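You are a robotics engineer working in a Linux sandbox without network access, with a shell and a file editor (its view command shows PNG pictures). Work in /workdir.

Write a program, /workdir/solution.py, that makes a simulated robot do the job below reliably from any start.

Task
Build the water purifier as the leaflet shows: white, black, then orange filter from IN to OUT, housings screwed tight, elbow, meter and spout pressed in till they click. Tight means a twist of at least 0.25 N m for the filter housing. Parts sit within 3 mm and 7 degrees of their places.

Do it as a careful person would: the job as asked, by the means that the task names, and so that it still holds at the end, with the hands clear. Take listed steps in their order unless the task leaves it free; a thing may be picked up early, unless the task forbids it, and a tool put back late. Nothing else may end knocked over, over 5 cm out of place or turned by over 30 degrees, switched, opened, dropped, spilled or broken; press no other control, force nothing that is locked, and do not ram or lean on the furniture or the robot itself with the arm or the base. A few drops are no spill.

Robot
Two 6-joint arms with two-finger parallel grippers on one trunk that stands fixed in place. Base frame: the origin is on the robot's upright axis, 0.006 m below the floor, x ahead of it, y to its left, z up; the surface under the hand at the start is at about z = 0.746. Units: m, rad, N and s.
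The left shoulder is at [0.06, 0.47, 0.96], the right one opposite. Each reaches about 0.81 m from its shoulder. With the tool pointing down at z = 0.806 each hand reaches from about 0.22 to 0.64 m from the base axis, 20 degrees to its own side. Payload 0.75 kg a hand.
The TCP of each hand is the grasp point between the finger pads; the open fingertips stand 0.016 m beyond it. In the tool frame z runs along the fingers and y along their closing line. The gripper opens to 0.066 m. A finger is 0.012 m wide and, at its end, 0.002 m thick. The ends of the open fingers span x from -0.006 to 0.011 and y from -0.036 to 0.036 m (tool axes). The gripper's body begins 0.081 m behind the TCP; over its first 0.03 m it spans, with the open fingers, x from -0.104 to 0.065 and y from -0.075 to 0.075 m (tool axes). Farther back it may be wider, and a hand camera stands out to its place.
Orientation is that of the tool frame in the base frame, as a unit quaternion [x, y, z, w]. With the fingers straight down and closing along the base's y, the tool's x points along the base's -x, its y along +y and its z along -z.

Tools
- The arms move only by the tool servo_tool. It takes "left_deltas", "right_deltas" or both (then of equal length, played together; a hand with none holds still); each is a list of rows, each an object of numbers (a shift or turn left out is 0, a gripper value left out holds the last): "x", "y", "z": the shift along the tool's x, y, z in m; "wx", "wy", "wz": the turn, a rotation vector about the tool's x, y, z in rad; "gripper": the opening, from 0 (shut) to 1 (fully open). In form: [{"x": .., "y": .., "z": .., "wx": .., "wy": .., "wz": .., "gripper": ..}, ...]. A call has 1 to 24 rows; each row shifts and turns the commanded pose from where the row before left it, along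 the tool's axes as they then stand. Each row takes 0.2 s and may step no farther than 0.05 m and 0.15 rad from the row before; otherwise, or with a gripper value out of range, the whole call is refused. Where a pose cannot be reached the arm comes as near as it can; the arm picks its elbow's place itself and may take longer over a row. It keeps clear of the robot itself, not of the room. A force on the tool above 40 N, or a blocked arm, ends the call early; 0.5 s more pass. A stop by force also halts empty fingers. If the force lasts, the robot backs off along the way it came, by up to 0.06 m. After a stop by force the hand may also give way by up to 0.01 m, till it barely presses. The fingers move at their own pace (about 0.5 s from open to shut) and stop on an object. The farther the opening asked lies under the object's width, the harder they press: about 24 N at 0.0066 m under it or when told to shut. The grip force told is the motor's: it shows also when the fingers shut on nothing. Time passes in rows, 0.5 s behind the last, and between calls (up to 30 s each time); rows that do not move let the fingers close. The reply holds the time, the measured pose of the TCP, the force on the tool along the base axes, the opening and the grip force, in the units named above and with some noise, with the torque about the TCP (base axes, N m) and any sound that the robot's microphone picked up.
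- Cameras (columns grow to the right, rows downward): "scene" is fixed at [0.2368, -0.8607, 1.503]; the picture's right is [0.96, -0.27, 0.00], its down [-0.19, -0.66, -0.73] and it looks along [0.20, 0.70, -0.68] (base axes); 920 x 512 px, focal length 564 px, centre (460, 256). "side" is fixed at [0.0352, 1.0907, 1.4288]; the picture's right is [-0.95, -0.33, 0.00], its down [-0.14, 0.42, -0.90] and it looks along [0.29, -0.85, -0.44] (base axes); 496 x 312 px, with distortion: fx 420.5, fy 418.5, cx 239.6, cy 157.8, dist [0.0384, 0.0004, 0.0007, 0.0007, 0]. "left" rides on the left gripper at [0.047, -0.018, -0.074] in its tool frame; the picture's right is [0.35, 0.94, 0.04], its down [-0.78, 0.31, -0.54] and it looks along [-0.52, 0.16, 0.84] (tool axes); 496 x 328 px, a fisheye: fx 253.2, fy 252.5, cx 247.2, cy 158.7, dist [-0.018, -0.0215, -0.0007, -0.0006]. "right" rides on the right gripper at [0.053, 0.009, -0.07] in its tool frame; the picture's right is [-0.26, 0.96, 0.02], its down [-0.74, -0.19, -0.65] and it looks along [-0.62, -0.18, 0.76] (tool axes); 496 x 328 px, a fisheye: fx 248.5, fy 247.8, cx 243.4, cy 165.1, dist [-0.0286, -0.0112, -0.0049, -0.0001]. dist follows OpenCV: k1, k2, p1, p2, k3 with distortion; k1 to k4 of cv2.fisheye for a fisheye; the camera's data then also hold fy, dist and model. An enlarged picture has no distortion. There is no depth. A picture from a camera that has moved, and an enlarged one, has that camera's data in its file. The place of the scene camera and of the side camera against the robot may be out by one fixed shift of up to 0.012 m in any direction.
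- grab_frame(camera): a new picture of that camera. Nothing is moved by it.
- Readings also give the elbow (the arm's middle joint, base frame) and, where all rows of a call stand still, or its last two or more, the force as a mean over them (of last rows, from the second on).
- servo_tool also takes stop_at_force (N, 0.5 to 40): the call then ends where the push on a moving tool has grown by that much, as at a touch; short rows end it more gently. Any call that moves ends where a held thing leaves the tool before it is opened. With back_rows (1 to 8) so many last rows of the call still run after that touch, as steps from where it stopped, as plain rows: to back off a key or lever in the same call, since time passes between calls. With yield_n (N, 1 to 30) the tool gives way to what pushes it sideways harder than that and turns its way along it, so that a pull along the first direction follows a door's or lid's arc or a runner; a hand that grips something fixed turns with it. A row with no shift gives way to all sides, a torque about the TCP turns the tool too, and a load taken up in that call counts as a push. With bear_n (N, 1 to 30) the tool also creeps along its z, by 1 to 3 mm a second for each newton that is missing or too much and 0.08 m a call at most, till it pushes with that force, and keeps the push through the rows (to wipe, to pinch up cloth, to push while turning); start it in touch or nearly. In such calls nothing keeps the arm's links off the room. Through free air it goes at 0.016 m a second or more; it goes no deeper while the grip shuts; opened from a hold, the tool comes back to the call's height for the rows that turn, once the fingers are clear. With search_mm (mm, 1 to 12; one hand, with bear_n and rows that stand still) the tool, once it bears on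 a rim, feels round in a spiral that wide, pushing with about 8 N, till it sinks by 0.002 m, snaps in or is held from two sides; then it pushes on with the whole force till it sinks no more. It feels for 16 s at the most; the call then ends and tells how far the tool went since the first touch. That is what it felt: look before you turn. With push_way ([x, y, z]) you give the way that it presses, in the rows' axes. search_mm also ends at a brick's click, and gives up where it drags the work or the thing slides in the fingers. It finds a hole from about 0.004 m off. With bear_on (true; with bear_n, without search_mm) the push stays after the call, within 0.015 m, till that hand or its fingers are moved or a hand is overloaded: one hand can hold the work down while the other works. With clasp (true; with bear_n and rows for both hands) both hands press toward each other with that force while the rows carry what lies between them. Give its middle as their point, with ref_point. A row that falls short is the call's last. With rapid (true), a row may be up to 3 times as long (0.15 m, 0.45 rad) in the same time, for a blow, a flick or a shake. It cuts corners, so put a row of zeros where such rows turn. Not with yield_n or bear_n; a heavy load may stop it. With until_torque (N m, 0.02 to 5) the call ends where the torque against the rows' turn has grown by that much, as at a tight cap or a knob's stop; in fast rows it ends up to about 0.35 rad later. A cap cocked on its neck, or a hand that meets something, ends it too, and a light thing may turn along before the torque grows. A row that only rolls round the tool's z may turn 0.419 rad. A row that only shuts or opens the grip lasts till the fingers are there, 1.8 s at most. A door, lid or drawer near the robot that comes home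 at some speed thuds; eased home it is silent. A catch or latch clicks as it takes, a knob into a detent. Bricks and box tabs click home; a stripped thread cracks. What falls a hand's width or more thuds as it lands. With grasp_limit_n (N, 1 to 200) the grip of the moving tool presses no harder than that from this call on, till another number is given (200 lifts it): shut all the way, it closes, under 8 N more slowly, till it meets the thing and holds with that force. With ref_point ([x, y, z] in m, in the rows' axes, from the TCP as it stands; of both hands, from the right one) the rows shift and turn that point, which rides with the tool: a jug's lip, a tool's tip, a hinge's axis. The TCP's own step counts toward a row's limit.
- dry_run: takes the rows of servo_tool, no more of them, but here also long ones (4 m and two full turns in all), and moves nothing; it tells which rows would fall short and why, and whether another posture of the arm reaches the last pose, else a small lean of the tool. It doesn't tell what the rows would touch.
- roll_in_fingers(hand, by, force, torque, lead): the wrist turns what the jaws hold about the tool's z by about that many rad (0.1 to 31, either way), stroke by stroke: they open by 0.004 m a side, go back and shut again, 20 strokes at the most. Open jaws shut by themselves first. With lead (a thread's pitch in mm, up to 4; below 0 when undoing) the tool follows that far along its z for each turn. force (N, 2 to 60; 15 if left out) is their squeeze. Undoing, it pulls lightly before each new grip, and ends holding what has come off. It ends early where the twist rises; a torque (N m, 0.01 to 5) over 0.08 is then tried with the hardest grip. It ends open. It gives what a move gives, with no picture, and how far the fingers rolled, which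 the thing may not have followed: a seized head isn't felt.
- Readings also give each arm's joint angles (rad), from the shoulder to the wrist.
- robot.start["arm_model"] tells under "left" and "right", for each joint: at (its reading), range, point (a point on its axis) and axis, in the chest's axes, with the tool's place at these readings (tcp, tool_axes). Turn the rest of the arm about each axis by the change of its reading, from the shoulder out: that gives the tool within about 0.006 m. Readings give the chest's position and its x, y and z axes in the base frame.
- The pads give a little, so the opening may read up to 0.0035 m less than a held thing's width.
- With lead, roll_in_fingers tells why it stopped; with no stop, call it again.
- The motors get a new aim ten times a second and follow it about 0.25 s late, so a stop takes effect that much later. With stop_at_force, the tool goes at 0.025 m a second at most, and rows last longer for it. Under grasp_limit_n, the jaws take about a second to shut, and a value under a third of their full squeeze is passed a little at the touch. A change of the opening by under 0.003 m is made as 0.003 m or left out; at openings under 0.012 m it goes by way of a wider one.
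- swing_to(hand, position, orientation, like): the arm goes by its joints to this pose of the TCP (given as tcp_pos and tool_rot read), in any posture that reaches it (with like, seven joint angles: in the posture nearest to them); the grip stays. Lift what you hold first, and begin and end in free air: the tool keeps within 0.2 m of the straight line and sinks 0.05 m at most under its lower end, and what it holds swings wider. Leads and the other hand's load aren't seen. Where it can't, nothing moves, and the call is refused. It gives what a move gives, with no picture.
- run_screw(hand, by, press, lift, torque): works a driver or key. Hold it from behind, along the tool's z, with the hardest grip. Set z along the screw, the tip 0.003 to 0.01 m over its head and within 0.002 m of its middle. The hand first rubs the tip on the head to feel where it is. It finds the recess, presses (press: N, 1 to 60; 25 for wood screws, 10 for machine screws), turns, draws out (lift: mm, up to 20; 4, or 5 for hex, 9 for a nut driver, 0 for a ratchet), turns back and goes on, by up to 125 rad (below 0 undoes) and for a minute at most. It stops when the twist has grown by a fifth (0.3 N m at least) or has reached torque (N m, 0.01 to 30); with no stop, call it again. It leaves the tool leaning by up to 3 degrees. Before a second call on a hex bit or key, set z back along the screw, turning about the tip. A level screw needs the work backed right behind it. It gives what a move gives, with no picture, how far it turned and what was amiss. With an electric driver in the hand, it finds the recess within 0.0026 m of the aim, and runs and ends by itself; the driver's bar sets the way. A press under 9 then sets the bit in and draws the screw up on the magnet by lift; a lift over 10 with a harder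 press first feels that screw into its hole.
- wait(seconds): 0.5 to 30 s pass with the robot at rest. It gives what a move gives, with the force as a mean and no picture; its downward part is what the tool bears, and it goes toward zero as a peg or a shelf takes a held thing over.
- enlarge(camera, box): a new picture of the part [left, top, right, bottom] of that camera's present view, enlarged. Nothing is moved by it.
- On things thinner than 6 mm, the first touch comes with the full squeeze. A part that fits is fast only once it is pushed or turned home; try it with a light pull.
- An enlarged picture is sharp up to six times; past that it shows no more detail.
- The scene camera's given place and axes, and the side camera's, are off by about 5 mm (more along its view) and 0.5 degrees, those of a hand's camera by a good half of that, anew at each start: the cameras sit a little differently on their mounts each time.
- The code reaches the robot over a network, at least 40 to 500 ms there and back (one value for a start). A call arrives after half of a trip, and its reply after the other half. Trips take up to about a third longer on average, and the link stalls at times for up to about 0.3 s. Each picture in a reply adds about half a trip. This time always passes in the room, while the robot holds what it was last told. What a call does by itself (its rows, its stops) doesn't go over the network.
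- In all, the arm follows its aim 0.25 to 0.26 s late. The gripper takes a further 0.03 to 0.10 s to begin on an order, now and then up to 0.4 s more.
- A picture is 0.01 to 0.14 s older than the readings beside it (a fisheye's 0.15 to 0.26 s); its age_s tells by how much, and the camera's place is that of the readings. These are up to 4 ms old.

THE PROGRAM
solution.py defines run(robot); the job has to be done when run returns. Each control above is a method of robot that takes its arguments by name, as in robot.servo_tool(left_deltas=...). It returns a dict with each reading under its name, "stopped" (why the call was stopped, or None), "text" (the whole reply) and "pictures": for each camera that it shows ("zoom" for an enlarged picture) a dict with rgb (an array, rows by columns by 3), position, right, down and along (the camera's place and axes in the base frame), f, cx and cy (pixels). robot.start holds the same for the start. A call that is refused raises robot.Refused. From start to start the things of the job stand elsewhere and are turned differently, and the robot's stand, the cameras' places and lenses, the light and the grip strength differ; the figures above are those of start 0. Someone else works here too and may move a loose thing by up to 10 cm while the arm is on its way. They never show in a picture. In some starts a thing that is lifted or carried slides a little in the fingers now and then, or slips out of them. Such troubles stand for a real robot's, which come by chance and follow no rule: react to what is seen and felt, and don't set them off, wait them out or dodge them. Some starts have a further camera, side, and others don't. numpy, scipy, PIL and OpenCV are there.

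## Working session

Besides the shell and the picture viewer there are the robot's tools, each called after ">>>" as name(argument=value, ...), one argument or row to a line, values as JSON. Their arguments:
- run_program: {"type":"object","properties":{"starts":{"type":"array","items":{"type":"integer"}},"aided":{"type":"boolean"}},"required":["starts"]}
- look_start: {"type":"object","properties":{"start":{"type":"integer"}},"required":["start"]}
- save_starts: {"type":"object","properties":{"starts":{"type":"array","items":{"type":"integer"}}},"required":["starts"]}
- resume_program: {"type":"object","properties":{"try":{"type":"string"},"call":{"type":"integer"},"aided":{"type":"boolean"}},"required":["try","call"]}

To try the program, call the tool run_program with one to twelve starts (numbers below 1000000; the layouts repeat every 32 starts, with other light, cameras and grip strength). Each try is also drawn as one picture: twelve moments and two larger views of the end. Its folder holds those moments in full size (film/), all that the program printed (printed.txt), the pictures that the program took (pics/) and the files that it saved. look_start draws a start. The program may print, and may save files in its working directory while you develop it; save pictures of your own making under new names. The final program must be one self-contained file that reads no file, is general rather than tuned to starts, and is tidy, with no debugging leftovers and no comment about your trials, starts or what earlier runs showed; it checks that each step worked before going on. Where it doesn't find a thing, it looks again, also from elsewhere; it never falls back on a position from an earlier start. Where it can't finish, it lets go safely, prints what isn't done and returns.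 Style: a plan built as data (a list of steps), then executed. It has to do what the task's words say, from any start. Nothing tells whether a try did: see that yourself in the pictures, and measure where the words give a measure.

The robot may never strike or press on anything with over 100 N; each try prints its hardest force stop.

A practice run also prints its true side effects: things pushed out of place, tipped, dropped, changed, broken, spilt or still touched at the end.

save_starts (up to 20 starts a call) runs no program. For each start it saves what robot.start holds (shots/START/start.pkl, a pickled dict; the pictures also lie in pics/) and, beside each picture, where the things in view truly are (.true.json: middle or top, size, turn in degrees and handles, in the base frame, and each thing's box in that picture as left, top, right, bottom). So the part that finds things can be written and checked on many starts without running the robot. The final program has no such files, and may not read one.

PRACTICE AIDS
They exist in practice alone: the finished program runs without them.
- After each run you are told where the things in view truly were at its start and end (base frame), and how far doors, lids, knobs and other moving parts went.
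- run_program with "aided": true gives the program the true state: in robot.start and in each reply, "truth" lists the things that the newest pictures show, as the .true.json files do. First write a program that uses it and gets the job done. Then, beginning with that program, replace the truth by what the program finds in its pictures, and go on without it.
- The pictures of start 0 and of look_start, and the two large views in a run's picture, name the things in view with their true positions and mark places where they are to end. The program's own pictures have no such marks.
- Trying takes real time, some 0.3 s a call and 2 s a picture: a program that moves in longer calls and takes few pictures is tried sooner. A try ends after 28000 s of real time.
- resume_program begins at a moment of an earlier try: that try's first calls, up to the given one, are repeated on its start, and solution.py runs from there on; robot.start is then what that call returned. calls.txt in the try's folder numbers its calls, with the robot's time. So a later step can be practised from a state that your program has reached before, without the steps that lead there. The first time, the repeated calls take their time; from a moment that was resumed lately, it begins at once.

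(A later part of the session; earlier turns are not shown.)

```bash
cd /workdir && cat src/e_world.py src/f_arm.py src/h_plan.py
```

```text
# -------------------------------------------------------------------------------------------------- kinematics

SHOULDERS = {"left": np.array([0.06, 0.47, 0.96]), "right": np.array([0.06, -0.47, 0.96])}
UPPER_ARM, CRANK, FOREARM, HAND_LENGTH = np.hypot(0.06, 0.3), np.arctan2(0.06, 0.3), 0.3, 0.1997
LOWEST = np.array([-2.9, -1.7, CRANK + 0.16, -2.2, 0.22, -2.95])
HIGHEST = np.array([2.9, 1.17, 2.95, 2.2, 2.12, 2.95])


def spin(axis, angles):
    """Rotation matrices about the y axis (1) or the z axis (2)."""
    matrices = np.zeros(np.shape(angles) + (3, 3))
    i, j = (axis + 1) % 3, (axis + 2) % 3
    matrices[..., axis, axis] = 1
    matrices[..., i, i] = matrices[..., j, j] = np.cos(angles)
    matrices[..., j, i] = np.sin(angles)
    matrices[..., i, j] = -np.sin(angles)
    return matrices


def frames(positions, rotations):
    shape = np.broadcast_shapes(positions.shape[:-1], rotations.shape[:-2])
    result = np.zeros(shape + (4, 4))
    result[..., :3, :3], result[..., :3, 3], result[..., 3, 3] = rotations, positions, 1
    return result


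def links(side, q):
    """The tool's frame, the six joint axes and a point on each, for one posture or many."""
    waist = spin(2, q[..., 0])
    forearm = waist @ spin(1, q[..., 1] + q[..., 2])
    rolled = forearm @ spin(2, q[..., 3])
    tool = rolled @ spin(1, q[..., 4]) @ spin(2, q[..., 5])
    shoulder = SHOULDERS[side] + np.zeros(q.shape[:-1] + (3,))
    elbow = shoulder + UPPER_ARM * (waist @ spin(1, q[..., 1] + CRANK))[..., 2]
    wrist = elbow + FOREARM * forearm[..., 2]
    axes = np.stack([waist[..., 2], waist[..., 1], waist[..., 1], forearm[..., 2], rolled[..., 1], tool[..., 2]], -2)
    points = np.stack([shoulder, shoulder, elbow, wrist, wrist, wrist], -2)
    return frames(wrist + HAND_LENGTH * tool[..., 2], tool), axes, points


def tool_at(side, q):
    return links(side, q)[0]


def joint_rates(side, q):
    """The twist of the tool for a turn of each joint."""
    tool, axes, points = links(side, q)
    return np.c_[cross(axes, tool[:3, 3] - points), axes].T


def posture(side, tool):
    """The joint angles for one frame of the tool or many; beyond its reach the arm stands straight."""
    wrist = tool[..., :3, 3] - HAND_LENGTH * tool[..., :3, 2] - SHOULDERS[side]
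    out, up = np.hypot(wrist[..., 0], wrist[..., 1]), wrist[..., 2]
    bend = np.arccos(np.clip((out ** 2 + up ** 2 - UPPER_ARM ** 2 - FOREARM ** 2) / (2 * UPPER_ARM * FOREARM), -1, 1))
    lean = np.arctan2(out, up) - np.arctan2(FOREARM * np.sin(bend), UPPER_ARM + FOREARM * np.cos(bend))
    waist = np.arctan2(wrist[..., 1], wrist[..., 0])
    rest = spin(1, -lean - bend) @ spin(2, -waist) @ tool[..., :3, :3]
    return np.stack([waist, lean - CRANK, bend + CRANK, np.arctan2(rest[..., 1, 2], rest[..., 0, 2]),
                     np.arccos(np.clip(rest[..., 2, 2], -1, 1)), np.arctan2(rest[..., 2, 1], -rest[..., 2, 0])], -1)


# ------------------------------------------------------------------------------------- the estimate of the world

def spreads(shift, angle):
    """A covariance of a twist, from the spread of its shift (mm) and of its turn (degrees), alike or by axis."""
    return np.diag(np.square(np.r_[np.ones(3) * shift * MM, np.ones(3) * angle * DEG]))


def both(rotation):
    return np.kron(np.eye(2), rotation)


class Estimate:
    """A Kalman filter over a tree of frames. Each has six errors: a twist in the axes of its parent."""

    def __init__(self):
        self.frames = []
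        self.covariance = np.zeros((0, 0))

    def add(self, frame, doubt):
        self.frames.append(frame)
        self.covariance = np.pad(self.covariance, (0, 6))
        self.covariance[-6:, -6:] = doubt
        return slice(len(self.covariance) - 6, len(self.covariance))

    def relation(self, frame, base):
        """The frame's pose in the base, and how its twist there follows from the errors."""
        (place, rates), (origin, base_rates) = frame.locate(), base.locate()
        rates = both(origin[:3, :3].T) @ (rates - lever(place[:3, 3] - origin[:3, 3]) @ base_rates)
        return inverse(origin) @ place, rates

    def doubt(self, frame, base):
        place, rates = self.relation(frame, base)
        return place, rates @ self.covariance @ rates.T

    def update(self, measure, noise, gate=np.inf):
        """Takes in a measurement; measure() gives how far the estimate is off it, and the rates of that."""
        miss, rates = measure()
        if miss @ np.linalg.solve(rates @ self.covariance @ rates.T + noise, miss) > gate:
            return False
        moved = np.zeros(len(self.covariance))
        for again in (True, False):
            gain = np.linalg.solve(rates @ self.covariance @ rates.T + noise, rates @ self.covariance).T
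            step = gain @ (miss + rates @ moved) - moved
            for frame in self.frames:
                if step[frame.index].any():
                    frame.correct(step[frame.index])
            moved += step
            if again:
                miss, rates = measure()
        self.covariance -= gain @ (rates @ self.covariance)
        self.covariance = (self.covariance + self.covariance.T) / 2
        return True

    def take_fit(self, frame, camera, fit, gate):
        """Takes in what a fit tells of the frame's pose in the camera."""
        strengths, ways = np.linalg.eigh(fit.information)
        known = strengths > 1
        rows = (ways[:, known] * np.sqrt(strengths[known])).T
        pull = ways[:, known].T @ fit.pull / np.sqrt(strengths[known])
        depth = np.r_[fit.pose[:3, 3] * (0.002 + 0.2 * MM / fit.extent), np.zeros(3)]
        floor = spreads(0.12, 0.12) + np.outer(depth, depth)

        def measure():
            place, rates = self.relation(frame, camera)
            return rows @ twist_between(place, fit.pose) + pull, rows @ rates

        return self.update(measure, np.eye(len(rows)) + rows @ floor @ rows.T, gate)


class Frame:
    """A frame that rides on its parent, or stands in the base frame."""

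    def __init__(self, estimate, parent, local, doubt):
        self.estimate, self.parent, self.local = estimate, parent, local
        self.index = estimate.add(self, doubt)

    @property
    def pose(self):
        return self.parent.pose @ self.local if self.parent else self.local

    def locate(self):
        """The pose, and how its twist follows from the errors."""
        origin, rates = self.parent.locate() if self.parent else (pose(), np.zeros((6, len(self.estimate.covariance))))
        place = origin @ self.local
        rates = lever(place[:3, 3] - origin[:3, 3]) @ rates
        rates[:, self.index] += both(origin[:3, :3])
        return place, rates

    def correct(self, error):
        self.local = nudged(self.local, error)

    def loosen(self, doubt):
        self.estimate.covariance[self.index, self.index] += doubt

    def fade(self, kept):
        self.estimate.covariance[self.index] *= kept
        self.estimate.covariance[:, self.index] *= kept

    def set(self, parent, local, doubt):
        """Forgets what was known and takes this place on the parent."""
        self.parent, self.local = parent, local
        self.fade(0)
        self.loosen(doubt)

    def hand_over(self, parent):
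        """Rides on another parent from here on, without moving."""
        self.local, rates = self.estimate.relation(self, parent)
        self.parent, covariance = parent, self.estimate.covariance
        covariance[self.index] = rates @ covariance
        covariance[:, self.index] = covariance @ rates.T


class Joints:
    """An arm's chain of joints, whose true angles differ from their readings by unknown offsets."""

    def __init__(self, estimate, side):
        self.estimate, self.side = estimate, side
        self.read, self.offsets = np.zeros(6), np.zeros(6)
        self.index = estimate.add(self, np.diag(np.square(np.array([1.2, 1.2, 1.5, 3, 3, 3]) * DEG)))

    @property
    def angles(self):
        return self.read + self.offsets

    @property
    def pose(self):
        return tool_at(self.side, self.angles)

    def locate(self):
        rates = np.zeros((6, len(self.estimate.covariance)))
        rates[:, self.index] = joint_rates(self.side, self.angles)
        return self.pose, rates

    def correct(self, error):
        self.offsets = self.offsets + error

# -------------------------------------------------------------------------------------------------------- arms

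FULL_OPENING = 66 * MM
SLACK = spreads(0.4, 0.15)
FRICTION = np.array([2, 12.5, 8, 2.5, 4, 2.5]) * 1e-3
STIFFNESS = np.array([200.0, 285, 270, 75, 56, 20])
JITTER = spreads(0.6, 0.16)
ROW_KEYS = ("x", "y", "z", "wx", "wy", "wz")
# Balls that cover the gripper's body: x, y, z and radius in the tool's frame, in mm.
BODY = np.array([(x, y, -97, 18) for x in (-19, 19) for y in (-30, 0, 30)]
                + [(x, y, -96, 17) for x in (-10, 10) for y in (-60, 60)]
                + [(0, 0, -130, 32), (0, 0, -165, 32), (0, 0, -200, 38), (-42, 0, -122, 18)]
                + [(x, y, z, 17) for x, z in ((-66, -108), (-88, -98), (-78, -126), (-97, -114)) for y in (-9, 9)])


def sag(side, q):
    """By how much the motors' aims must lie off a posture to bear the arm's weight."""
    tool, axes, points = links(side, q)
    middle = tool[..., None, :3, 3] - 0.1 * tool[..., None, :3, 2]
    lags = (axes * cross(middle - points, Z)).sum(-1) * (0, 0.026, 0.024, 0.11, 0.06, 0)
    lags[..., 1] += 0.04 * (axes[..., 1, :] * cross(points[..., 2, :] - points[..., 1, :], Z)).sum(-1)
    return lags


def finger_balls(opening):
    """Balls that cover both fingers: points near the tips, larger ones behind."""
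    balls = []
    for back in (0, 4, 9, 15, 22, 31):
        near, far, thick = 8.45 + 0.2 * back, -1.55 - 0.365 * back, 1.4 + 0.45 * back
        balls += [(x, y, 16.3 - back, 0) for x, y in ((near, 0.1 * back), (far, 0.1 * back), (near, thick),
                                                      (far, 0.6 * thick), ((near + far) / 2, 0.1 * back))]
    balls += [(-11, 10, -25, 6), (10, 13, -25, 8), (-13, 13, -40, 8), (11, 17, -40, 10), (-9, 17, -62, 13),
              (9, 17, -62, 13)]
    balls = np.array(balls) * MM + (0, opening / 2, 0, 0)
    return np.vstack([balls, balls * (1, -1, 1, 1)])


def arm_shape(side, q):
    """The bulk of an arm without its fingers, in the base frame."""
    shape, (tool, _, points) = Shape(), links(side, q)
    shape.rod(points[1] / MM - 200 * Z, points[1] / MM, 60)
    for a, b in zip(points[1:4], [*points[2:4], apply(tool, -0.1 * Z)]):
        shape.rod(a / MM, b / MM, 36)
    for box in (((-30, 30), (-75, 75), (-112, -81)), ((-105, -30), (-24, 24), (-135, -88)),
                ((-20, 20), (-55, 55), (-81, -40)), ((20, 68), (-22, 22), (-95, -68))):
        shape.hull(apply(tool, np.array(list(itertools.product(*box))) * MM) / MM)
    return shape


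def step_size(a, b):
    """The size of the steps between frames, in rows at full pace."""
    cosine = ((a[..., :3, :3] * b[..., :3, :3]).sum((-1, -2)) - 1) / 2
    return np.maximum(np.linalg.norm(a[..., :3, 3] - b[..., :3, 3], axis=-1) / 0.048,
                      np.arccos(np.clip(cosine, -1, 1)) / 0.145)


class Drive:
    """Learns how far an arm's joints trail their aims, and aims so that they arrive."""

    def __init__(self, side, q):
        self.side = side
        self.command = tool_at(side, q + sag(side, q))
        self.bias, self.friction, self.way = np.zeros(6), FRICTION.copy(), np.zeros(6)
        self.covariance = np.diag(np.square(np.r_[np.full(6, 3e-3), 0.25 * FRICTION, np.zeros(6)]))
        self.lose_command(q)

    def lose_command(self, q):
        """The commanded pose is known only roughly, as at the start or after a stop."""
        self.command, self.way = tool_at(self.side, q + sag(self.side, q)), np.zeros(6)
        to_origin = lever(-self.command[:3, 3])
        self.covariance[12:, 12:] += to_origin @ spreads(6, 1) @ to_origin.T

    def rows(self, q, path, push):
        """The rows that take the joints from q through the postures, with a push of the tool at the end."""
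        rows = []
        for before, goal in zip([q] + list(path), path):
            self.way = np.where(np.abs(goal - before) > 0.7e-3, np.sign(goal - before), self.way)
            aim = goal + sag(self.side, goal) + self.bias + self.friction * self.way
            target = tool_at(self.side, aim + joint_rates(self.side, goal).T @ push / STIFFNESS)
            twist, count = twist_between(self.command, target), int(step_size(self.command, target)) + 1
            for _ in range(count):
                local = both(self.command[:3, :3].T) @ twist / count
                rows.append(dict(zip(ROW_KEYS, local.round(6).tolist())))
                self.command = nudged(self.command, twist / count)
        return rows

    def learn(self, q, travel):
        """Takes in where the joints came to rest in free air, after so much travel."""
        self.covariance[:6, :6] += np.diag(np.square(1e-3 * np.array([1, 3, 2.5, 2, 2, 1.5]))) * min(0.03 + travel, 1)
        rates = joint_rates(self.side, q)
        miss = twist_between(tool_at(self.side, q + sag(self.side, q) + self.bias + self.friction * self.way),
                             self.command)
        slopes = np.c_[rates, rates * self.way, -lever(self.command[:3, 3])]
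        noise = JITTER + rates @ np.diag(np.square(self.friction * (1.12 - np.abs(self.way)))) @ rates.T
        gain = np.linalg.solve(slopes @ self.covariance @ slopes.T + noise, slopes @ self.covariance).T
        step = gain @ miss
        self.covariance -= gain @ slopes @ self.covariance
        self.bias += step[:6]
        self.friction = np.clip(self.friction + step[6:12], 0.3 * FRICTION, 2.5 * FRICTION)
        self.command = nudged(self.command, step[12:], np.zeros(3))


class Arm:
    """One arm. Its postures are the true joint angles, as far as they are known."""

    def __init__(self, estimate, side, start):
        self.side, self.load, self.opening = side, None, FULL_OPENING
        self.joints = Joints(estimate, side)
        self.wrist = Frame(estimate, self.joints, pose(), SLACK)
        self.hand = Frame(estimate, self.wrist, pose(), spreads(0.5, 0.2))
        tool = self.tool_in(start)
        self.joints.read = posture(side, tool)
        self.mount = inverse(tool) @ picture_pose(start["pictures"][side])
        self.camera = Frame(estimate, self.wrist, self.mount, spreads(3.5, 0.4))
        self.drive = Drive(side, self.joints.read)
        lens = self.mount[:3, 3] - 0.009 * self.mount[:3, 2]
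        self.body = np.vstack([BODY * MM, np.r_[lens, 0.016], np.r_[lens * (0.65, 1, 1.15), 0.012]])

    @property
    def q(self):
        return self.joints.angles

    def tool_in(self, reply):
        return pose(reply[f"{self.side}_tcp_pos"], Rotation.from_quat(reply[f"{self.side}_tool_rot"]).as_matrix())

    def read(self, tool):
        """Takes in a reading of the tool's pose; what was learnt of the arm's slack holds only nearby."""
        q = posture(self.side, tool)
        kept = np.exp(-np.abs(q - self.joints.read).sum() / 0.8)
        self.joints.read = q
        self.wrist.local = nudged(pose(), kept * twist_between(pose(), self.wrist.local))
        self.wrist.fade(kept)
        self.wrist.loosen((1 - kept ** 2) * SLACK)

    def posture(self, hand):
        return posture(self.side, hand @ inverse(self.wrist.local @ self.hand.local))

    def hand_at(self, q):
        return tool_at(self.side, q) @ self.wrist.local @ self.hand.local

    def balls(self, q, opening, load=None):
        """The middles of balls that cover the forearm, the gripper and points of a load, and their radii."""
        tool, _, points = links(self.side, q)
        local = np.vstack([finger_balls(opening), self.body] + ([] if load is None else [np.c_[load, 0 * load[:, 0]]]))
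        middles = local[:, :3] @ np.swapaxes(tool[..., :3, :3], -1, -2) + tool[..., None, :3, 3]
        shares = np.linspace(0.15, 1, 6)[:, None]
        forearm = points[..., None, 3, :] * (1 - shares) + points[..., None, 2, :] * shares
        return np.concatenate([middles, forearm], -2), np.r_[local[:, 3], np.full(len(shares), 0.036)]

    def screens(self, own_view):
        """The shapes with which the arm hides things, and their poses."""
        fingers = (fingers_shape(round(self.opening / MM)), self.hand.pose)
        return [fingers] if own_view else [fingers, (arm_shape(self.side, self.q), pose())]

# ---------------------------------------------------------------------------------------------------- planning

def strain(q):
    """How hard postures are on an arm: nothing well within its joints' ranges, endless beyond them."""
    room = np.minimum(q - LOWEST, HIGHEST - q)
    return np.where(room.min(-1) < 0, np.inf, (ramp(-room / (0.3, 0.3, 0.55, 0.5, 0.35, 0.3), -1, 0) ** 2).sum(-1))


def gaps_to(shape, place, middles, radii):
    """How far the balls stay from the shape, if that is less than 4 cm."""
    local = apply(inverse(place), middles)
    near = np.linalg.norm(local - shape.bounds[0], axis=-1) - radii < shape.bounds[1] + 0.04
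    gaps = np.full(near.shape, 0.04)
    gaps[near] = np.minimum(shape.distance(local[near]) - np.broadcast_to(radii, near.shape)[near], 0.04)
    return gaps


def clearances(cell, middles, radii, ignored=()):
    """How far the balls stay from the table and the things on it."""
    gaps = np.minimum(middles[..., 2] - cell.table.pose[2, 3] - radii, 0.04)
    for thing in cell.known:
        if thing not in ignored:
            gaps = np.minimum(gaps, gaps_to(thing.shape, thing.pose, middles, radii))
    return gaps


def raised(side, q, rise):
    tool = shifted(tool_at(side, q), rise * Z)
    return np.clip(posture(side, tool), np.minimum(LOWEST + (0, 0, 0.2, 0, 0, 0), q), np.maximum(HIGHEST, q))


def paced(side, corners, pace):
    """Postures a row apart along the corners, which start and end gently."""
    dense = np.vstack([np.linspace(a, b, 20, endpoint=False) for a, b in zip(corners, corners[1:])] + [corners[-1]])
    tools = tool_at(side, dense)
    steps = np.maximum(step_size(tools[:-1], tools[1:]), np.abs(np.diff(dense, axis=0)).max(1) / 0.2)
    lengths = np.r_[0, np.cumsum(steps)]
    rows = np.arange(int(lengths[-1] / pace) + 3)
    speeds = np.minimum(np.minimum((rows + 1) / 2, (rows[::-1] + 0.5) / 2.5), 1)
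    marks = np.cumsum(speeds) / speeds.sum() * lengths[-1]
    return np.stack([np.interp(marks, lengths, angles) for angles in dense.T], -1)


def route(cell, arm, goal):
    """The corners of a way to the goal posture that keeps the arm and its load clear of everything."""
    load = apply(arm.load.local, arm.load.shape.skin) if arm.load else None
    best, best_room = None, -0.012
    for rises in sorted(itertools.product((0, 0.04, 0.09, 0.15, 0.22), repeat=2), key=sum):
        corners = [arm.q, raised(arm.side, arm.q, rises[0]), raised(arm.side, goal, rises[1]), goal]
        path = np.vstack([arm.q, paced(arm.side, corners, 0.4)])
        middles, radii = arm.balls(path, arm.opening, load)
        gaps = clearances(cell, middles, radii, [arm.load]).min(1)
        moves = np.linalg.norm(middles[:, None] - middles[[0, -1]], axis=-1).max(-1)
        wanted = np.minimum((gaps[[0, -1]] - 2 * MM + 0.12 * moves).min(1), 0.035)
        room = np.minimum(gaps - wanted, np.where(gaps < np.minimum(wanted, 3 * MM), -1, 1)).min()
        if room >= 0:
            return corners
        if room > best_room:
            best, best_room = corners, room
    if best is None:
        raise Trouble("no free way for the arm")
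    return best


def parking(cell, arm):
    """A posture beside the table in which the arm hides little of it from the fixed cameras."""
    spots = np.stack(np.meshgrid(np.linspace(0.25, 0.8, 12), np.linspace(-0.65, 0.55, 25), TABLE_HEIGHT), -1)

    def hidden_share(q, name):
        eye = cell.cameras[name].pose[:3, 3]
        return arm_shape(arm.side, q).hides(spots.reshape(-1, 3), eye, 0.02).mean()

    headings = spin(2, np.arange(60, 111, 10) * DEG * (1 if arm.side == "left" else -1))
    postures = posture(arm.side, frames(SHOULDERS[arm.side] + headings @ (0.25, 0, 0.14), headings @ turn(np.pi * Y)))
    costs = [0.01 * abs(q[0]) + sum(hidden_share(q, name) * (1 if name == "scene" else 0.4) for name in cell.fixed_cameras)
             for q in postures]
    return postures[np.argmin(costs)]


def viewpoints(cell, arm, point, count, height=0.19):
    """Postures, each as unlike the others as may be, from which the hand's camera faces the point."""
    random, outward = np.random.default_rng(1), yaw_of(point - SHOULDERS[arm.side])
    rotations = (spin(2, outward + random.uniform(-0.9, 0.9, 900)) @ spin(1, np.pi - random.uniform(-0.2, 0.9, 900))
                 @ spin(2, random.uniform(-np.pi, np.pi, 900)))
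    lens = arm.camera.local
    ray = unit(lens[:3, 2] - 0.15 * lens[:3, 1])
    q = posture(arm.side, frames(point - rotations @ lens[:3, 3] - rotations @ ray * random.uniform(0.27, 0.42, (900, 1)),
                                 rotations))
    middles, radii = arm.balls(q, FULL_OPENING)
    fine = (strain(q) < 0.3) & ((middles[..., 2] - radii).min(1) > cell.table.pose[2, 3] + height)
    q = q[fine][clearances(cell, middles[fine], radii).min(1) > 0.039]
    chosen = list(q[np.argsort(np.abs(q - arm.q).sum(1))[:1]])
    while 0 < len(chosen) < min(count, len(q)):
        unlike = np.linalg.norm((q[:, None] - chosen) * (1, 2, 1.5, 1.2, 1.2, 0.5), axis=2).min(1)
        chosen.append(q[unlike.argmax()])
    return sorted(chosen, key=lambda angles: angles[5])
```

```bash
cd /workdir && cat src/h_reach.py src/i_work.py src/j_run.py; echo ------; cat exp/base.py exp/e1.py
```

```text
# ---------------------------------------------------------------------------------------------- grasps and relays

# The hand's frame in the part's frame, the part's width between the fingers, and how much the hold is disliked.
Hold = namedtuple("Hold", "frame width cost")
# A part's pose on a frame where it is taken or let go, and the heights over that at which it enters or meets something.
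Stop = namedtuple("Stop", "base local entries", defaults=((0.0,),))
# One carry: the arm, its hold, and where the part is let go.
Leg = namedtuple("Leg", "arm hold stop")

AZIMUTHS = frames(np.zeros(3), spin(2, np.arange(0, 360, 10) * DEG))
BACKING = 0.06
HOVER = 0.018
LEG_COST = 2.0


def opening_for(width):
    return min(width + 14 * MM, 3 * width, FULL_OPENING)


def way_back(hand):
    """The way that open fingers leave a part: upward, as far as that keeps it between them."""
    closing = hand[..., :3, 1]
    return unit(Z - closing * closing[..., 2:] - 0.01 * hand[..., :3, 2])


@functools.cache
def holds_of(name):
    """The ways to hold a part; those of a round one stand for every turn about its axis."""
    kind, holds = KINDS[name], []
    for grip in kind.grips:
        ways = [Y] if kind.round else [turn(angle * DEG * Z) @ X for angle in range(0, 180, 15)]
        for closing, tilt, flip in itertools.product(ways if grip.closing is None else [grip.closing],
                                                     np.arange(0 if kind.round else -170, 181, 10) * DEG, (1, -1)):
            approach = turn(closing * tilt) @ -Z
            rotation = np.c_[cross(flip * closing, approach), flip * closing, approach]
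            pads = np.array([3.45 - 0.08 * grip.bite, 0, FINGER[0, 2] - grip.bite])
            frame = pose((grip.point - rotation @ pads) * MM, rotation)
            balls = np.vstack([finger_balls(opening_for(grip.width * MM)), BODY * MM])
            if (kind.shape.distance(apply(frame, balls[:, :3])) - balls[:, 3]).min() > 2 * MM:
                holds.append(Hold(frame, grip.width * MM, grip.cost + 0.25 * min(tilt ** 2, 1.2)))
    return holds


def posture_costs(arm, hands, rise):
    """The strain of taking or leaving a part with the hand at each of these frames."""
    backs, lifts = hands.copy(), hands.copy()
    backs[..., :3, 3] += BACKING * way_back(hands)
    lifts[..., 2, 3] += rise
    q = arm.posture(np.stack([hands, backs, lifts]))
    slanted = np.abs(hands[..., 2, 1])
    return np.where((np.ptp(q, axis=0).max(-1) < 1.3) & (hands[..., 2, 2] < 0.05) & (slanted < 0.75),
                    strain(q).max(0) + strain(q[0]) + 2 * slanted ** 2, np.inf)


def room_costs(cell, arm, thing, place, hands, width, foreseen=()):
    """How tight it is for the open hand to come to each of these frames."""
    ways = np.repeat(hands[:, None], 4, axis=1)
    ways[..., :3, 3] += way_back(hands)[:, None] * BACKING * np.array([0, 0.25, 0.55, 1])[:, None]
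    middles, radii = arm.balls(arm.posture(ways), opening_for(width))
    own = gaps_to(thing.shape, place, middles, radii).min((1, 2))
    gaps = np.min([clearances(cell, middles, radii, [thing])]
                  + [gaps_to(*obstacle, middles, radii) for obstacle in foreseen], axis=0)
    tips, body = gaps[..., radii == 0].min((1, 2)), gaps[..., radii > 0].min((1, 2))
    least = -3 * MM if thing.name == "ring" else 0.5 * MM
    return np.where((own > MM) & (tips > least) & (body > 2 * MM),
                    0.6 * ramp(-tips, -4 * MM, 0) ** 2 + 1.5 * ramp(-body, -0.02, 0) ** 2, np.inf)


def relay_stops(cell, thing, ground):
    """Free spots where the part may be put down for a new hold, in each way that it can stand or lie."""
    kind, low, high = thing.kind, ground.min_bound, ground.max_bound
    spots = np.stack(np.meshgrid(np.arange(low[0], high[0], 0.02), np.arange(low[1], high[1], 0.02), [0]), -1).reshape(-1, 3)
    spots = spots[(spots[:, :2] @ ground.equations[:, :2].T + ground.equations[:, 2]).max(1) < -0.01]
    stops = []
    for down in kind.relays:
        rest, upright = resting(thing.shape, down), kind.round and abs(down[2]) == 1
        radius = np.linalg.norm(apply(rest, thing.shape.skin)[:, :2], axis=1).max()
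        columns = apply(cell.table.pose, spots[:, None] + np.array([0.004, 0.02, 0.06])[:, None] * Z)
        room = np.min([gaps_to(other.shape, other.pose, columns, np.array(radius)).min(1)
                       for other in cell.known if other is not thing], axis=0)
        room = np.minimum(room, 0.035) - 0.01 * np.linalg.norm(spots - (0.4, 0, 0), axis=1)
        free = list(spots[peaks(spots, room, 0.05 if upright else 0.09, 60 if upright else 24, 0.008)])
        if upright:
            ledge = [apply(cell.manifold.local, np.array([-0.064, y, 0])) for y in (-0.07, -0.045, -0.02)]
            free += [spot for spot in ledge if all(norm(other.local[:2, 3] - spot[:2]) > 0.09
                                                   for other in cell.loose if other is not thing)]
        stops += [Stop(cell.table, pose(spot, turn(yaw * DEG * Z)) @ rest)
                  for spot in free for yaw in ((0,) if upright else range(0, 360, 30))]
    return stops


class Carries:
    """The cheapest chain of carries from one of several parts to a goal; the room is checked only where needed."""

    def __init__(self, cell, thing, stops, foreseen=()):
        self.cell, self.thing, self.stops, self.foreseen = cell, thing, stops, foreseen
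        self.options = [(arm, hold) for arm in cell.arms.values() for hold in holds_of(thing.name)]
        self.azimuths = AZIMUTHS if thing.kind.round else AZIMUTHS[:1]
        self.costs = np.full((len(stops), len(self.options), len(self.azimuths)), np.inf, np.float32)
        self.checked = np.zeros(self.costs.shape[:2], bool)
        turned = self.azimuths @ np.array([hold.frame for hold in holds_of(thing.name)])[:, None]
        dislikes = np.array([hold.cost for hold in holds_of(thing.name)])[:, None] + np.zeros(turned.shape[:2])
        for i, stop in enumerate(stops):
            hands = stop.base.pose @ stop.local @ turned
            lows = hands[..., 2, 3] + (hands[..., 2, :3] @ (BODY[:, :3] * MM).T - BODY[:, 3] * MM).min(-1)
            for costs, arm in zip(np.split(self.costs[i], 2), cell.arms.values()):
                wrists = hands[..., :3, 3] - HAND_LENGTH * hands[..., :3, 2] - SHOULDERS[arm.side]
                fine = (lows > cell.table.pose[2, 3]) & ((wrists ** 2).sum(-1) < 0.61 ** 2) & (hands[..., 2, 2] < 0.05)
                costs[fine] = posture_costs(arm, hands[fine], stop.entries[0] + HOVER) + (dislikes[fine] + LEG_COST) / 2
        self.least = self.costs.min(2)

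    def check(self, i, k):
        (arm, hold), stop, fine = self.options[k], self.stops[i], np.isfinite(self.costs[i, k])
        place = stop.base.pose @ stop.local
        self.costs[i, k, fine] += room_costs(self.cell, arm, self.thing, place, place @ self.azimuths[fine] @ hold.frame,
                                             hold.width, self.foreseen if i else ())
        self.least[i, k], self.checked[i, k] = self.costs[i, k].min(), True

    def chain(self):
        """The cost and the carries, each as (from, option, to), that lead from the first stop to the second."""
        totals, trail = np.where(np.arange(len(self.stops)) == 0, 0, np.inf), {}
        for _ in range(4):
            taken = totals[:, None] + self.least
            taken[1] = np.inf
            left = taken.min(0) + self.least
            for i in np.flatnonzero(left.min(1) < totals):
                k = left[i].argmin()
                totals[i], trail[i] = left[i, k], (taken[:, k].argmin(), k, i)
        carries = [trail[1]] if 1 in trail else []
        while carries and carries[0][0] != 0:
            carries.insert(0, trail[carries[0][0]])
        return totals[1], carries

    def best(self):
        """The cost of the cheapest chain that has room, and its first carry."""
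        for _ in range(600):
            cost, carries = self.chain()
            unchecked = [(i, k) for start, k, end in carries for i in (start, end) if not self.checked[i, k]]
            for i, k in unchecked:
                self.check(i, k)
            if carries and not unchecked:
                start, k, end = carries[0]
                (arm, hold), stop = self.options[k], self.stops[end]
                taken, left = (self.azimuths[self.costs[i, k].argmin()] for i in (start, end))
                self.carries = carries
                return cost, Leg(arm, hold._replace(frame=taken @ hold.frame),
                                 stop._replace(local=stop.local @ left @ inverse(taken)))
            if not carries:
                break
        return np.inf, None

# ------------------------------------------------------------------------------------------------------ moving

NO_PUSH = np.zeros(6)


class Mover:
    """Moves the arms, one at a time."""

    def __init__(self, robot):
        self.robot, self.cell = robot, Cell(robot)
        self.parkings = {side: parking(self.cell, arm) for side, arm in self.cell.arms.items()}

    def servo(self, arm, rows, **options):
        """Plays the rows up to their end or a stop; gives the last reply."""
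        for first in range(0, len(rows), 24):
            reply = self.robot.servo_tool(**{f"{arm.side}_deltas": rows[first:first + 24]}, **options)
            self.cell.read(reply)
            if reply["stopped"]:
                arm.drive.lose_command(arm.joints.read)
                break
        return reply

    def follow(self, arm, path, push=None, **options):
        """Takes the arm through the postures: in free air, or else in touch and with that push."""
        before = arm.joints.read
        rows = arm.drive.rows(before, path - arm.joints.offsets, NO_PUSH if push is None else push)
        reply = self.servo(arm, rows + [{}], **options)
        if push is None:
            if reply["stopped"]:
                raise Trouble(f"the {arm.side} arm was stopped: {reply['stopped']}")
            arm.drive.learn(arm.joints.read, np.abs(arm.joints.read - before).sum())
        return reply

    def glide(self, arm, hand, push=None, pace=0.3, **options):
        """Takes the hand straight to that frame."""
        start = arm.hand.pose
        twist, shares = twist_between(start, hand), np.linspace(0, 1, int(step_size(start, hand) / pace) + 2)
        path = arm.posture(np.array([nudged(start, twist * share) for share in shares]))
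        if np.abs(np.diff(path, axis=0)).max() > 0.6:
            raise Trouble(f"the {arm.side} arm cannot go straight there")
        return self.follow(arm, path[1:], push, **options)

    def set_opening(self, arm, opening, **options):
        return self.servo(arm, [{"gripper": float(np.clip(opening / FULL_OPENING, 0, 1))}], **options)

    def park(self, arm):
        if np.abs(arm.q - self.parkings[arm.side]).max() > 0.25:
            self.follow(arm, paced(arm.side, route(self.cell, arm, self.parkings[arm.side]), 0.9))

    def travel(self, arm, goal):
        for other in self.cell.arms.values():
            if other is not arm:
                self.park(other)
        self.follow(arm, paced(arm.side, route(self.cell, arm, goal), 0.7 if arm.load else 0.9))


# ----------------------------------------------------------------------------------------------------- working

class Worker(Mover):
    """Does the steps of the plan."""

    def survey(self):
        cell = self.cell
        for arm in cell.arms.values():
            self.park(arm)
        for name in cell.fixed_cameras:
            if len(cell.known) < len(cell.things):
                cell.survey(name, cell.panorama(name))
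        if not cell.manifold.parent:
            raise Trouble("the manifold was not found")
        cell.watch(cell.manifold, cell.fixed_cameras)

    def calibrate(self, side):
        """Learns the errors of an arm and of its camera from views of the manifold and of the fingers."""
        cell, arm, good = self.cell, self.cell.arms[side], 0
        point = apply(cell.manifold.pose, np.array([-0.03, 0.04 if side == "left" else -0.04, 0]))
        for i, goal in enumerate(viewpoints(cell, arm, point, 7)):
            self.set_opening(arm, FULL_OPENING if i % 2 == 0 else 40 * MM)
            self.travel(arm, goal)
            view = cell.panorama(side)
            if i < 4:
                cell.see_fingers(view, arm)
            good += bool(cell.see(view, cell.manifold))
            if good > 3:
                cell.survey(side, view)
        if good < 4:
            raise Trouble(f"the {side} hand's camera did not see the manifold often enough")

def run(robot):
    worker = Worker(robot)
    worker.survey()
    for side in HANDS:
        worker.calibrate(side)
------
def P(x,y,z,yaw=0): return pose(np.array([x,y,z])*MM,turn(yaw*DEG*Z))
def snap(w,tag,point,radius=.06,cams=None):
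    os.makedirs('snap',exist_ok=True)
    for name in cams or w.cell.fixed_cameras:
        v=w.cell.photo(name,point,radius)
        if v: cv2.imwrite('snap/%04d_%s_%s.jpg'%(DEV.calls,tag,name),v.image.clip(0,255).astype(np.uint8)[...,::-1])
def rel(w,t): 
    p=inverse(w.cell.manifold.pose)@t.pose; return np.r_[p[:3,3]/MM,p[:2,2]/DEG]
def choose(w,name,goal,ports=(),only=None):
    c=w.cell; ts=only or [t for t in c.loose if t.name==name]; res=[]
    ground=ConvexHull([t.middle[:2] for t in c.known if t is not c.leaflet])
    for relay in (0,1):
        for t in ts:
            st=Stop(t.parent,t.local,(0.016,) if t.name=='spout' or t.parent is c.manifold else (0.0,))
            cost,leg=Carries(c,t,[st,goal]+(relay_stops(c,t,ground)+list(ports) if relay else [])).best(); res.append((cost,t,leg))
        cost,t,leg=min(res,key=lambda r:r[0])
        if cost<4.3: break
    dlog('CHOSE',name,'%.1f'%cost,leg.arm.side,'tilt %.0f'%(np.arccos(-(t.pose@leg.hold.frame)[2,2])/DEG),leg.stop.local[:3,3]/MM)
    return t,leg
def take(w,t,leg,limit=200):
    c=w.cell; arm,hold=leg.arm,leg.hold
    def grasp(back): 
        h=t.pose@hold.frame; return shifted(h,back*way_back(h))
    w.set_opening(arm,opening_for(hold.width)); w.travel(arm,arm.posture(grasp(BACKING)))
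    t.loosen_about(t.shape.bounds[0],rest_doubt(t.kind,t.local,3,4)); c.watch(t,[arm.side])
    w.glide(arm,grasp(.028)); c.watch(t,[arm.side])
    for b in (.012,.004,0): w.glide(arm,grasp(b))
    r=w.set_opening(arm,0,grasp_limit_n=limit); dlog('closed',arm.opening/MM,r[arm.side+'_finger_force'],hold.width/MM)
    t.hand_over(arm.hand); arm.load=t; t.loosen_about(inverse(t.local)[:3,3],spreads(np.array([.7,1.5,.7]),1.5))
    w.glide(arm,shifted(arm.hand.pose,.035*Z)); dlog('lifted',arm.opening/MM); c.watch(t,[arm.side])
def aim(arm,stop,h): return shifted(stop.base.pose@stop.local,h*Z)@inverse(arm.load.local)
def look(w,arm,stop):
    c=w.cell; t=arm.load
    v=c.panorama(arm.side); c.see(v,c.manifold); 
    c.watch(t,[arm.side]+c.fixed_cameras,[c.manifold],radius=max(.06,t.shape.bounds[1]+.02))
def off(arm,stop):
    return mmdeg(twist_between(stop.base.pose@stop.local,arm.load.pose))
def hover(w,arm,stop):
    t=arm.load; w.travel(arm,arm.posture(aim(arm,stop,stop.entries[0]+HOVER)))
    t.loosen_about(inverse(t.local)[:3,3],spreads(np.array([1,.3,1]),np.array([.7,1.5,.7])))
    for e in stop.entries:
        w.glide(arm,aim(arm,stop,e+.012)); look(w,arm,stop)
        for h in (.008,.005,.002): w.glide(arm,aim(arm,stop,e+h)); dlog('   off',off(arm,stop))
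def sink(w,arm,stop,hs,push=0):
    for h in hs: w.glide(arm,aim(arm,stop,h*MM),np.r_[-push*Z,0,0,0]); dlog('   sink',h,off(arm,stop))
def tip_room(w,arm,hand):
    b=finger_balls(arm.opening); return clearances(w.cell,apply(hand,b[:,:3]),b[:,3],[arm.load]).min()
def let_go(w,arm,stop,width):
    t=arm.load; c=w.cell
    w.set_opening(arm,opening_for(width),grasp_limit_n=200); t.hand_over(stop.base); arm.load=None; t.loosen(spreads(np.array([1,1,3]),2))
    h=arm.hand.pose; w.glide(arm,shifted(h,BACKING*way_back(h))); c.watch(t,[arm.side]+c.fixed_cameras,[c.manifold],radius=max(.06,t.shape.bounds[1]+.02)); dlog('LEFT',t.name,rel(w,t))
def bring(w,name,goal,ports=(),limit=200):
    t=None
    while True:
        t,leg=choose(w,name,goal,ports,t and [t]); take(w,t,leg,limit); hover(w,leg.arm,leg.stop)
        if leg.stop.base is w.cell.manifold: return t,leg
        sink(w,leg.arm,leg.stop,[-.5]); let_go(w,leg.arm,leg.stop,leg.hold.width)
def resume(robot,run,tag): return undump('/workdir/runs/%s/state/%s.pkl'%(run,tag),Spy(robot))
def run(robot):
    w=resume(robot,'014_start3','pressed'); c=w.cell
    try:
        t,leg=bring(w,'housing',Stop(c.manifold,P(0,-90,10),(.11,.006))); arm=leg.arm
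        sink(w,arm,leg.stop,[3,-1,-4])
        axis=apply(c.manifold.pose,np.array([0,-.09,0])); H0=shifted(arm.hand.pose,np.r_[axis[:2]-t.pose[:2,3],0]); zoff=H0[2,3]-t.pose[2,3]
        def H(a,z): h=nudged(H0,np.r_[0,0,0,0,0,a*DEG],axis); h[2,3]=z; return h
        As=np.arange(-180,181,10); q=arm.posture(np.array([H(a,H0[2,3]) for a in As])); 
        def arc(a0,a1,push,**k):
            z=arm.hand.pose[2,3]; n=int(abs(a1-a0)/7)+1
            return w.follow(arm,arm.posture(np.array([H(a,z) for a in np.linspace(a0,a1,n+1)[1:]])),push,**k)
        ok=np.isfinite(strain(q)); i=j=18
        while i>0 and ok[i-1] and np.abs(q[i-1]-q[i]).max()<.6: i-=1
        while j<36 and ok[j+1] and np.abs(q[j+1]-q[j]).max()<.6: j+=1
        lo,hi=As[i]+10,As[j]-10; dlog('range',lo,hi); a=0; total=0
        for stroke in range(5):
            while a>lo:
                b=max(a-50,lo); r=arc(a,b,np.r_[0,0,-4,0,0,0],until_torque=.5)
                got=wrap(yaw_of(arm.hand.pose[:3,1])-yaw_of(H0[:3,1])-b*DEG)/DEG; total+=a-b; a=b
                dlog('TURN',total,'lag %.1f'%got,'z %.1f'%((arm.hand.pose[2,3]-zoff-axis[2])/MM),r['right_wrist_torque'],r['right_contact_force'],r['right_opening'])
                if r['stopped'] or arm.opening<.05: dlog(r['text']); raise Trouble('tight')
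            w.set_opening(arm,66*MM); arc(a,hi,None); a=hi; w.set_opening(arm,0)
    except Exception: traceback.print_exc()
    snap(w,'housing',axis+.01*Z,.04); dump(w,'tight')
    finish()
```

```bash
cd /workdir && cat tools/dev.py tools/build.sh tools/off.py tools/ed.py tools/fits.py tools/calls.py; ls src; cat /tmp/t.py
```

```text
# ---- development wrapper (not part of the final program)
import os, sys, time, pickle, types, traceback, resource, io
np.set_printoptions(precision=1, suppress=True, linewidth=220)
DEV = types.SimpleNamespace(log=open('log.txt', 'w', buffering=1), calls=0, t=0.0, pics=0, n=0, data=[], last=None, truth=None)
def dlog(*a): print('%4d %6.1f' % (DEV.calls, DEV.t), *a, file=DEV.log)
class Spy:
    def __init__(s, robot): s._r = robot; s.start = robot.start; s.Refused = robot.Refused
    def __getattr__(s, name):
        if name.startswith('_'): raise AttributeError(name)
        f = getattr(s._r, name)
        def call(**k):
            DEV.calls += 1; r = f(**k); DEV.t = r.get('time', DEV.t); DEV.pics += name == 'enlarge'
            if 'time' in r: DEV.last = {a: b for a, b in r.items() if a not in ('pictures', 'truth')}
            if r.get('truth'): DEV.truth = r['truth']
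            if r.get('stopped'): dlog('STOPPED', r['stopped'])
            for line in r.get('text', '').split('\n'):
                if 'sound' in line.lower() or 'heard' in line.lower(): dlog('SOUND', line[:200])
            return r
        return call
def overlay(v, shape, places, screens, text, size=360):
    ss = [v.sight(shape, p, screens) for p in places]; px = np.vstack([s.pixels for s in ss])
    if not len(px): return
    lo, hi = px.min(0), px.max(0); c = (lo + hi) / 2; r = (hi - lo).max() * .6 + 12; k = size / (2 * r); off = size / 2 - k * c
    im = cv2.warpAffine(v.image.clip(0, 255).astype(np.uint8), np.array([[k, 0, off[0]], [0, k, off[1]]]), (size, size), flags=cv2.INTER_CUBIC)
    for s, col in zip(ss, ((0, 255, 255), (255, 0, 255))):
        for x, y in np.round(s.pixels * k + off).astype(int):
            if 0 <= x < size - 1 and 0 <= y < size: im[y, x:x + 2] = col
    cv2.putText(im, text, (2, 12), 0, .42, (255, 255, 0), 1); os.makedirs('fit', exist_ok=True); DEV.n += 1
    cv2.imwrite('fit/%04d_%03d.jpg' % (DEV.calls, DEV.n % 1000), im[..., ::-1], [cv2.IMWRITE_JPEG_QUALITY, 92])
def patch(cls, name):
    def deco(f):
        old = getattr(cls, name); setattr(cls, name, lambda *a, **k: f(old, *a, **k)); return f
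    return deco
def mmdeg(t): return np.r_[t[:3] / MM, t[3:] / DEG]
@patch(View, 'find')
def _(old, v, shape, expected, doubt, screens=()):
    f = old(v, shape, expected, doubt, screens); DEV.fit = (f, shape, expected, screens); return f
def _seen(cell, v, name, ok):
    cam = [n for n, c in cell.cameras.items() if c is v.camera][0]
    if DEV.fit is None: return
    f, shape, expected, screens = DEV.fit
    t = '%s %s %s' % (cam, name, ok) + (' e%.2f c%.2f s%.2f' % (f.edge_share, f.colour_share, f.seen_share) if f else '')
    dlog('   see', t, mmdeg(twist_between(expected, f.pose)) if f else '')
    overlay(v, shape, [expected] + ([f.pose] if f else []), screens, '%d ' % DEV.calls + t)
@patch(Cell, 'see')
def _(old, cell, v, thing):
    DEV.fit = None; ok = old(cell, v, thing); _seen(cell, v, thing.name, ok); return ok
@patch(Cell, 'see_fingers')
def _(old, cell, v, arm):
    DEV.fit = None; ok = old(cell, v, arm); _seen(cell, v, 'fingers', ok); return ok
@patch(Cell, 'search')
def _(old, cell, name, v, things, *a, **k):
    t = time.process_time(); old(cell, name, v, things, *a, **k)
    dlog('  search', name, things[0].name, '%d/%d' % (sum(bool(x.parent) for x in things), len(things)), '%.1fs' % (time.process_time() - t))
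@patch(Mover, 'follow')
def _(old, w, arm, path, push=None, **k):
    q0 = arm.joints.read.copy(); off = arm.joints.offsets.copy(); r = old(w, arm, path, push, **k); s = arm.side
    dlog('  move', s, len(path), 'err', mmdeg(twist_between(tool_at(s, path[-1]), tool_at(s, arm.q))), 'F', np.array(r[s + '_contact_force']), 'T', r[s + '_wrist_torque'], 'op %.1f' % (arm.opening / MM), '' if push is None else 'push %s' % push[:3])
    DEV.data.append(dict(call=DEV.calls, side=s, q0=q0, path=path - off, q=arm.joints.read.copy(), cmd=arm.drive.command.copy(), push=push, F=r[s + '_contact_force'], T=r[s + '_wrist_torque'], load=arm.load and arm.load.name))
    return r
class _P(pickle.Pickler):
    def persistent_id(s, o):
        if isinstance(o, Spy): return 'robot'
        if isinstance(o, type) and globals().get(o.__name__) is o and o.__module__ == Cell.__module__: return o.__name__
class _U(pickle.Unpickler):
    def persistent_load(s, p): return s.robot if p == 'robot' else globals()[p]
def dump(worker, tag):
    lenses = worker.cell.lenses; worker.cell.lenses = {n: {**c, 'rgb': c['rgb'].shape} for n, c in lenses.items()}
    os.makedirs('state', exist_ok=True)
    with open('state/%s.pkl' % tag, 'wb') as f: _P(f).dump((worker, DEV.calls, DEV.last))
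    worker.cell.lenses = lenses
def undump(path, robot=None):
    u = _U(open(path, 'rb')); u.robot = robot; worker, DEV.calls, DEV.last = u.load()
    worker.cell.lenses = {n: {**c, 'rgb': np.zeros(c['rgb'], np.uint8)} for n, c in worker.cell.lenses.items()}
    return worker
def finish():
    pickle.dump(DEV.data, open('moves.pkl', 'wb'))
    s = 'calls %d pics %d sim %.0fs cpu %.0fs mem %dMB' % (DEV.calls, DEV.pics, DEV.t, time.process_time(), resource.getrusage(0).ru_maxrss / 1024); dlog(s); print(s)
import fcntl, ctypes
@patch(Cell, 'survey')
def _(old, cell, name, v):
    if name in HANDS: return old(cell, name, v)
    with open('/tmp/survey%d.lock' % (os.getpid() % 2), 'w') as f:
        fcntl.flock(f, fcntl.LOCK_EX); old(cell, name, v); v.layers.clear(); ctypes.CDLL('libc.so.6').malloc_trim(0)
#!/bin/bash
# build.sh [experiment files]: solution.py = sources (+ dev wrapper + experiment)
cd /workdir
if [ -z "$1" ]; then cat src/[a-z]_*.py > solution.py; else cat src/[a-z]_*.py tools/dev.py "$@" > solution.py; fi
python3 -c "compile(open('solution.py').read(),'solution.py','exec')" && wc -l solution.py
import os; os.environ['OMP_NUM_THREADS']='1'; os.environ['OPENBLAS_NUM_THREADS']='1'
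os.makedirs('/tmp/off',exist_ok=True); os.chdir('/tmp/off')
exec(open('/workdir/tools/lib.py').read()); exec(compile(open('/workdir/tools/dev.py').read(),'dev.py','exec'))
def pic(run,n,name='zoom'):
    p=glob.glob(f'/workdir/runs/{run}/pics/{n:03d}_{name}.png')[0]; d=json.load(open(p[:-4]+'.json')); d={k:np.array(v) if isinstance(v,list) else v for k,v in d.items()}; d['rgb']=cv2.imread(p)[...,::-1].copy(); return d
def state(run,tag): return undump(f'/workdir/runs/{run}/state/{tag}.pkl')
class Fake:
    Refused=Exception
    def __init__(s,run,n=0): s.run=run; s.files=sorted(glob.glob(f'/workdir/runs/{run}/pics/*_zoom.png')); s.i=n
    def enlarge(s,camera,box): s.i+=1; return {'pictures':{'zoom':pic(s.run,int(os.path.basename(s.files[s.i-1])[:3]))}}
TN={'sealing ring':'ring','filter plug':'plug','inlet strainer':'strainer','flow restrictor':'restrictor','filter housing':'housing','inlet elbow':'elbow','pressure meter':'meter'}
def truth(n):
    out={}
    for f in glob.glob(f'/workdir/shots/{n}/pics/*.true.json'):
        d=json.load(open(f)); d=d if isinstance(d,list) else d['things']
        for t in d: out[(t['name'],tuple(t['centre']))]=(TN.get(t['name'],t['name']),np.array(t['centre']))
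    return list(out.values())
def sub(f,a,b,n=1):
    f='/workdir/'+f; s=open(f).read(); assert s.count(a)>=1,(f,a); assert n==0 or s.count(a)==1,('many',f,a); open(f,'w').write(s.replace(a,b))
def between(f,a,b,new):
    f='/workdir/'+f; s=open(f).read(); i=s.index(a); j=s.index(b,i+1) if b else len(s); open(f,'w').write(s[:i]+new+s[j:])
# fits.py cols width pattern run... : montage of the overlays whose log line matches
import sys,re,glob,subprocess
cols,w,pat=sys.argv[1:4]; fs=[]
for run in sys.argv[4:]:
    lo,hi=0,9999
    if ':' in run: run,lo,hi=run.split(':'); lo,hi=int(lo),int(hi)
    cnt={}
    for l in open(f'/workdir/runs/{run}/log.txt'):
        p=l.split()
        if len(p)>2 and p[2]=='see':
            n=int(p[0]); k=cnt.get(n,0); cnt[n]=k+1; g=sorted(glob.glob(f'/workdir/runs/{run}/fit/{n:04d}_*'))
            if re.search(pat,l) and lo<=n<=hi and k<len(g): fs.append(g[k])
print(len(fs),' '.join(f.split('/')[3][9:]+':'+f.split('/')[-1][:4].lstrip('0') for f in fs[:40])); subprocess.run(['python3','/workdir/tools/mont.py',cols,w]+fs[:40])
import sys,pickle,pickletools
exec(open('/workdir/tools/off.py').read())
for tag in sys.argv[2:]: state(sys.argv[1],tag); print(tag,DEV.calls)
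a_geometry.py
b_shape.py
c_models.py
d_view.py
e_world.py
exp_base.py
f_arm.py
g_cell.py
h_plan.py
h_reach.py
i_work.py
j_run.py
exec(open('/workdir/tools/off.py').read())
def P(x,y,z,yaw=0): return pose(np.array([x,y,z])*MM,turn(yaw*DEG*Z))
steps=[('ring',P(0,y,0),4,.03) for y in BOSSES.values()]+[(c+' filter',P(0,y,14),0,.035) for c,y in BOSSES.items()]+[('plug',P(0,y,100.5),1,.03) for y in BOSSES.values()]+[('housing',P(0,y,3),6,.125) for y in (-90,0,90)]
steps+=[('strainer',P(-78,125,4),28,.03),('restrictor',P(-78,-125,4),28,.03),('spout',P(-78,-125,22,180),0,.03),('elbow',P(-78,125,21,90),0,.03),('meter',P(-78,45,3),0,.03)]
def desc(C,i,k):
    arm,h=C.options[k]; st=C.stops[i]; H=st.base.pose@st.local@C.azimuths[C.costs[i,k].argmin()]@h.frame
    return '%d'%(np.arccos(-H[2,2])/DEG)
def where(c,s): return 'p%d@%d'%(s.local[1,3]/MM,yaw_of(s.local[:3,0])/DEG) if s.base is c.manifold else ('m' if s.local[2,3]>.0298 and s.local[2,2]>.9 else 'L' if s.local[2,2]<.9 else '')
for n in map(int,sys.argv[1:]):
    w=state(f'008_start{n}','cal'); c=w.cell; out=[]; t0=time.process_time()
    ground=ConvexHull([t.middle[:2] for t in c.known if t is not c.leaflet])
    for name,local,short,rise in steps:
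        goal=Stop(c.manifold,shifted(local,short*MM*Z),rise); res=[]
        ts=[t for t in c.loose if t.name==name]
        if not ts: out.append(name+' missing'); continue
        ports=[]
        if name in('elbow','spout'): ports=[goal._replace(local=goal.local@P(0,0,0,a)) for a in range(30,360,30)]
        if name=='spout': ports+=[goal._replace(local=P(-78,45,4,a)) for a in range(0,360,30)]
        for relay in (0,1):
            for t in ts:
                C=Carries(c,t,[Stop(c.table,t.local),goal]+(relay_stops(c,t,ground)+ports if relay else [])); cost,leg=C.best(); res.append((cost,t,C))
            cost,t,C=min(res,key=lambda r:r[0])
            if cost<4.3: break
        if cost>3.3: out.append('%s %.1f'%(name[:3],cost)+('' if cost==np.inf else '('+'|'.join(C.options[k][0].side[0]+desc(C,a,k)+'>'+desc(C,b,k)+(where(c,C.stops[b]) if b>1 else '') for a,k,b in C.carries)+')'))
        if cost==np.inf:
            C=Carries(c,t,[Stop(c.table,t.local),goal]+ports); a=np.isfinite(C.least).sum(1)
            for i in range(len(C.stops)):
                for k in np.flatnonzero(np.isfinite(C.least[i])): C.check(i,k)
            out.append('[at %s yaw %d reach %s room %s near %s]'%((t.middle[:2]/MM).round(),yaw_of(t.pose[:3,2])/DEG,a,np.isfinite(C.least).sum(1),[(o.name,int(norm(o.middle-t.middle)/MM)) for o in c.known if o is not t and norm(o.middle-t.middle)<.13]))
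        t.set(c.manifold,local,spreads(0,0))
    print(n,'M',(c.manifold.pose[:2,3]/MM).round(),'%.0fs'%(time.process_time()-t0),' '.join(out))
```

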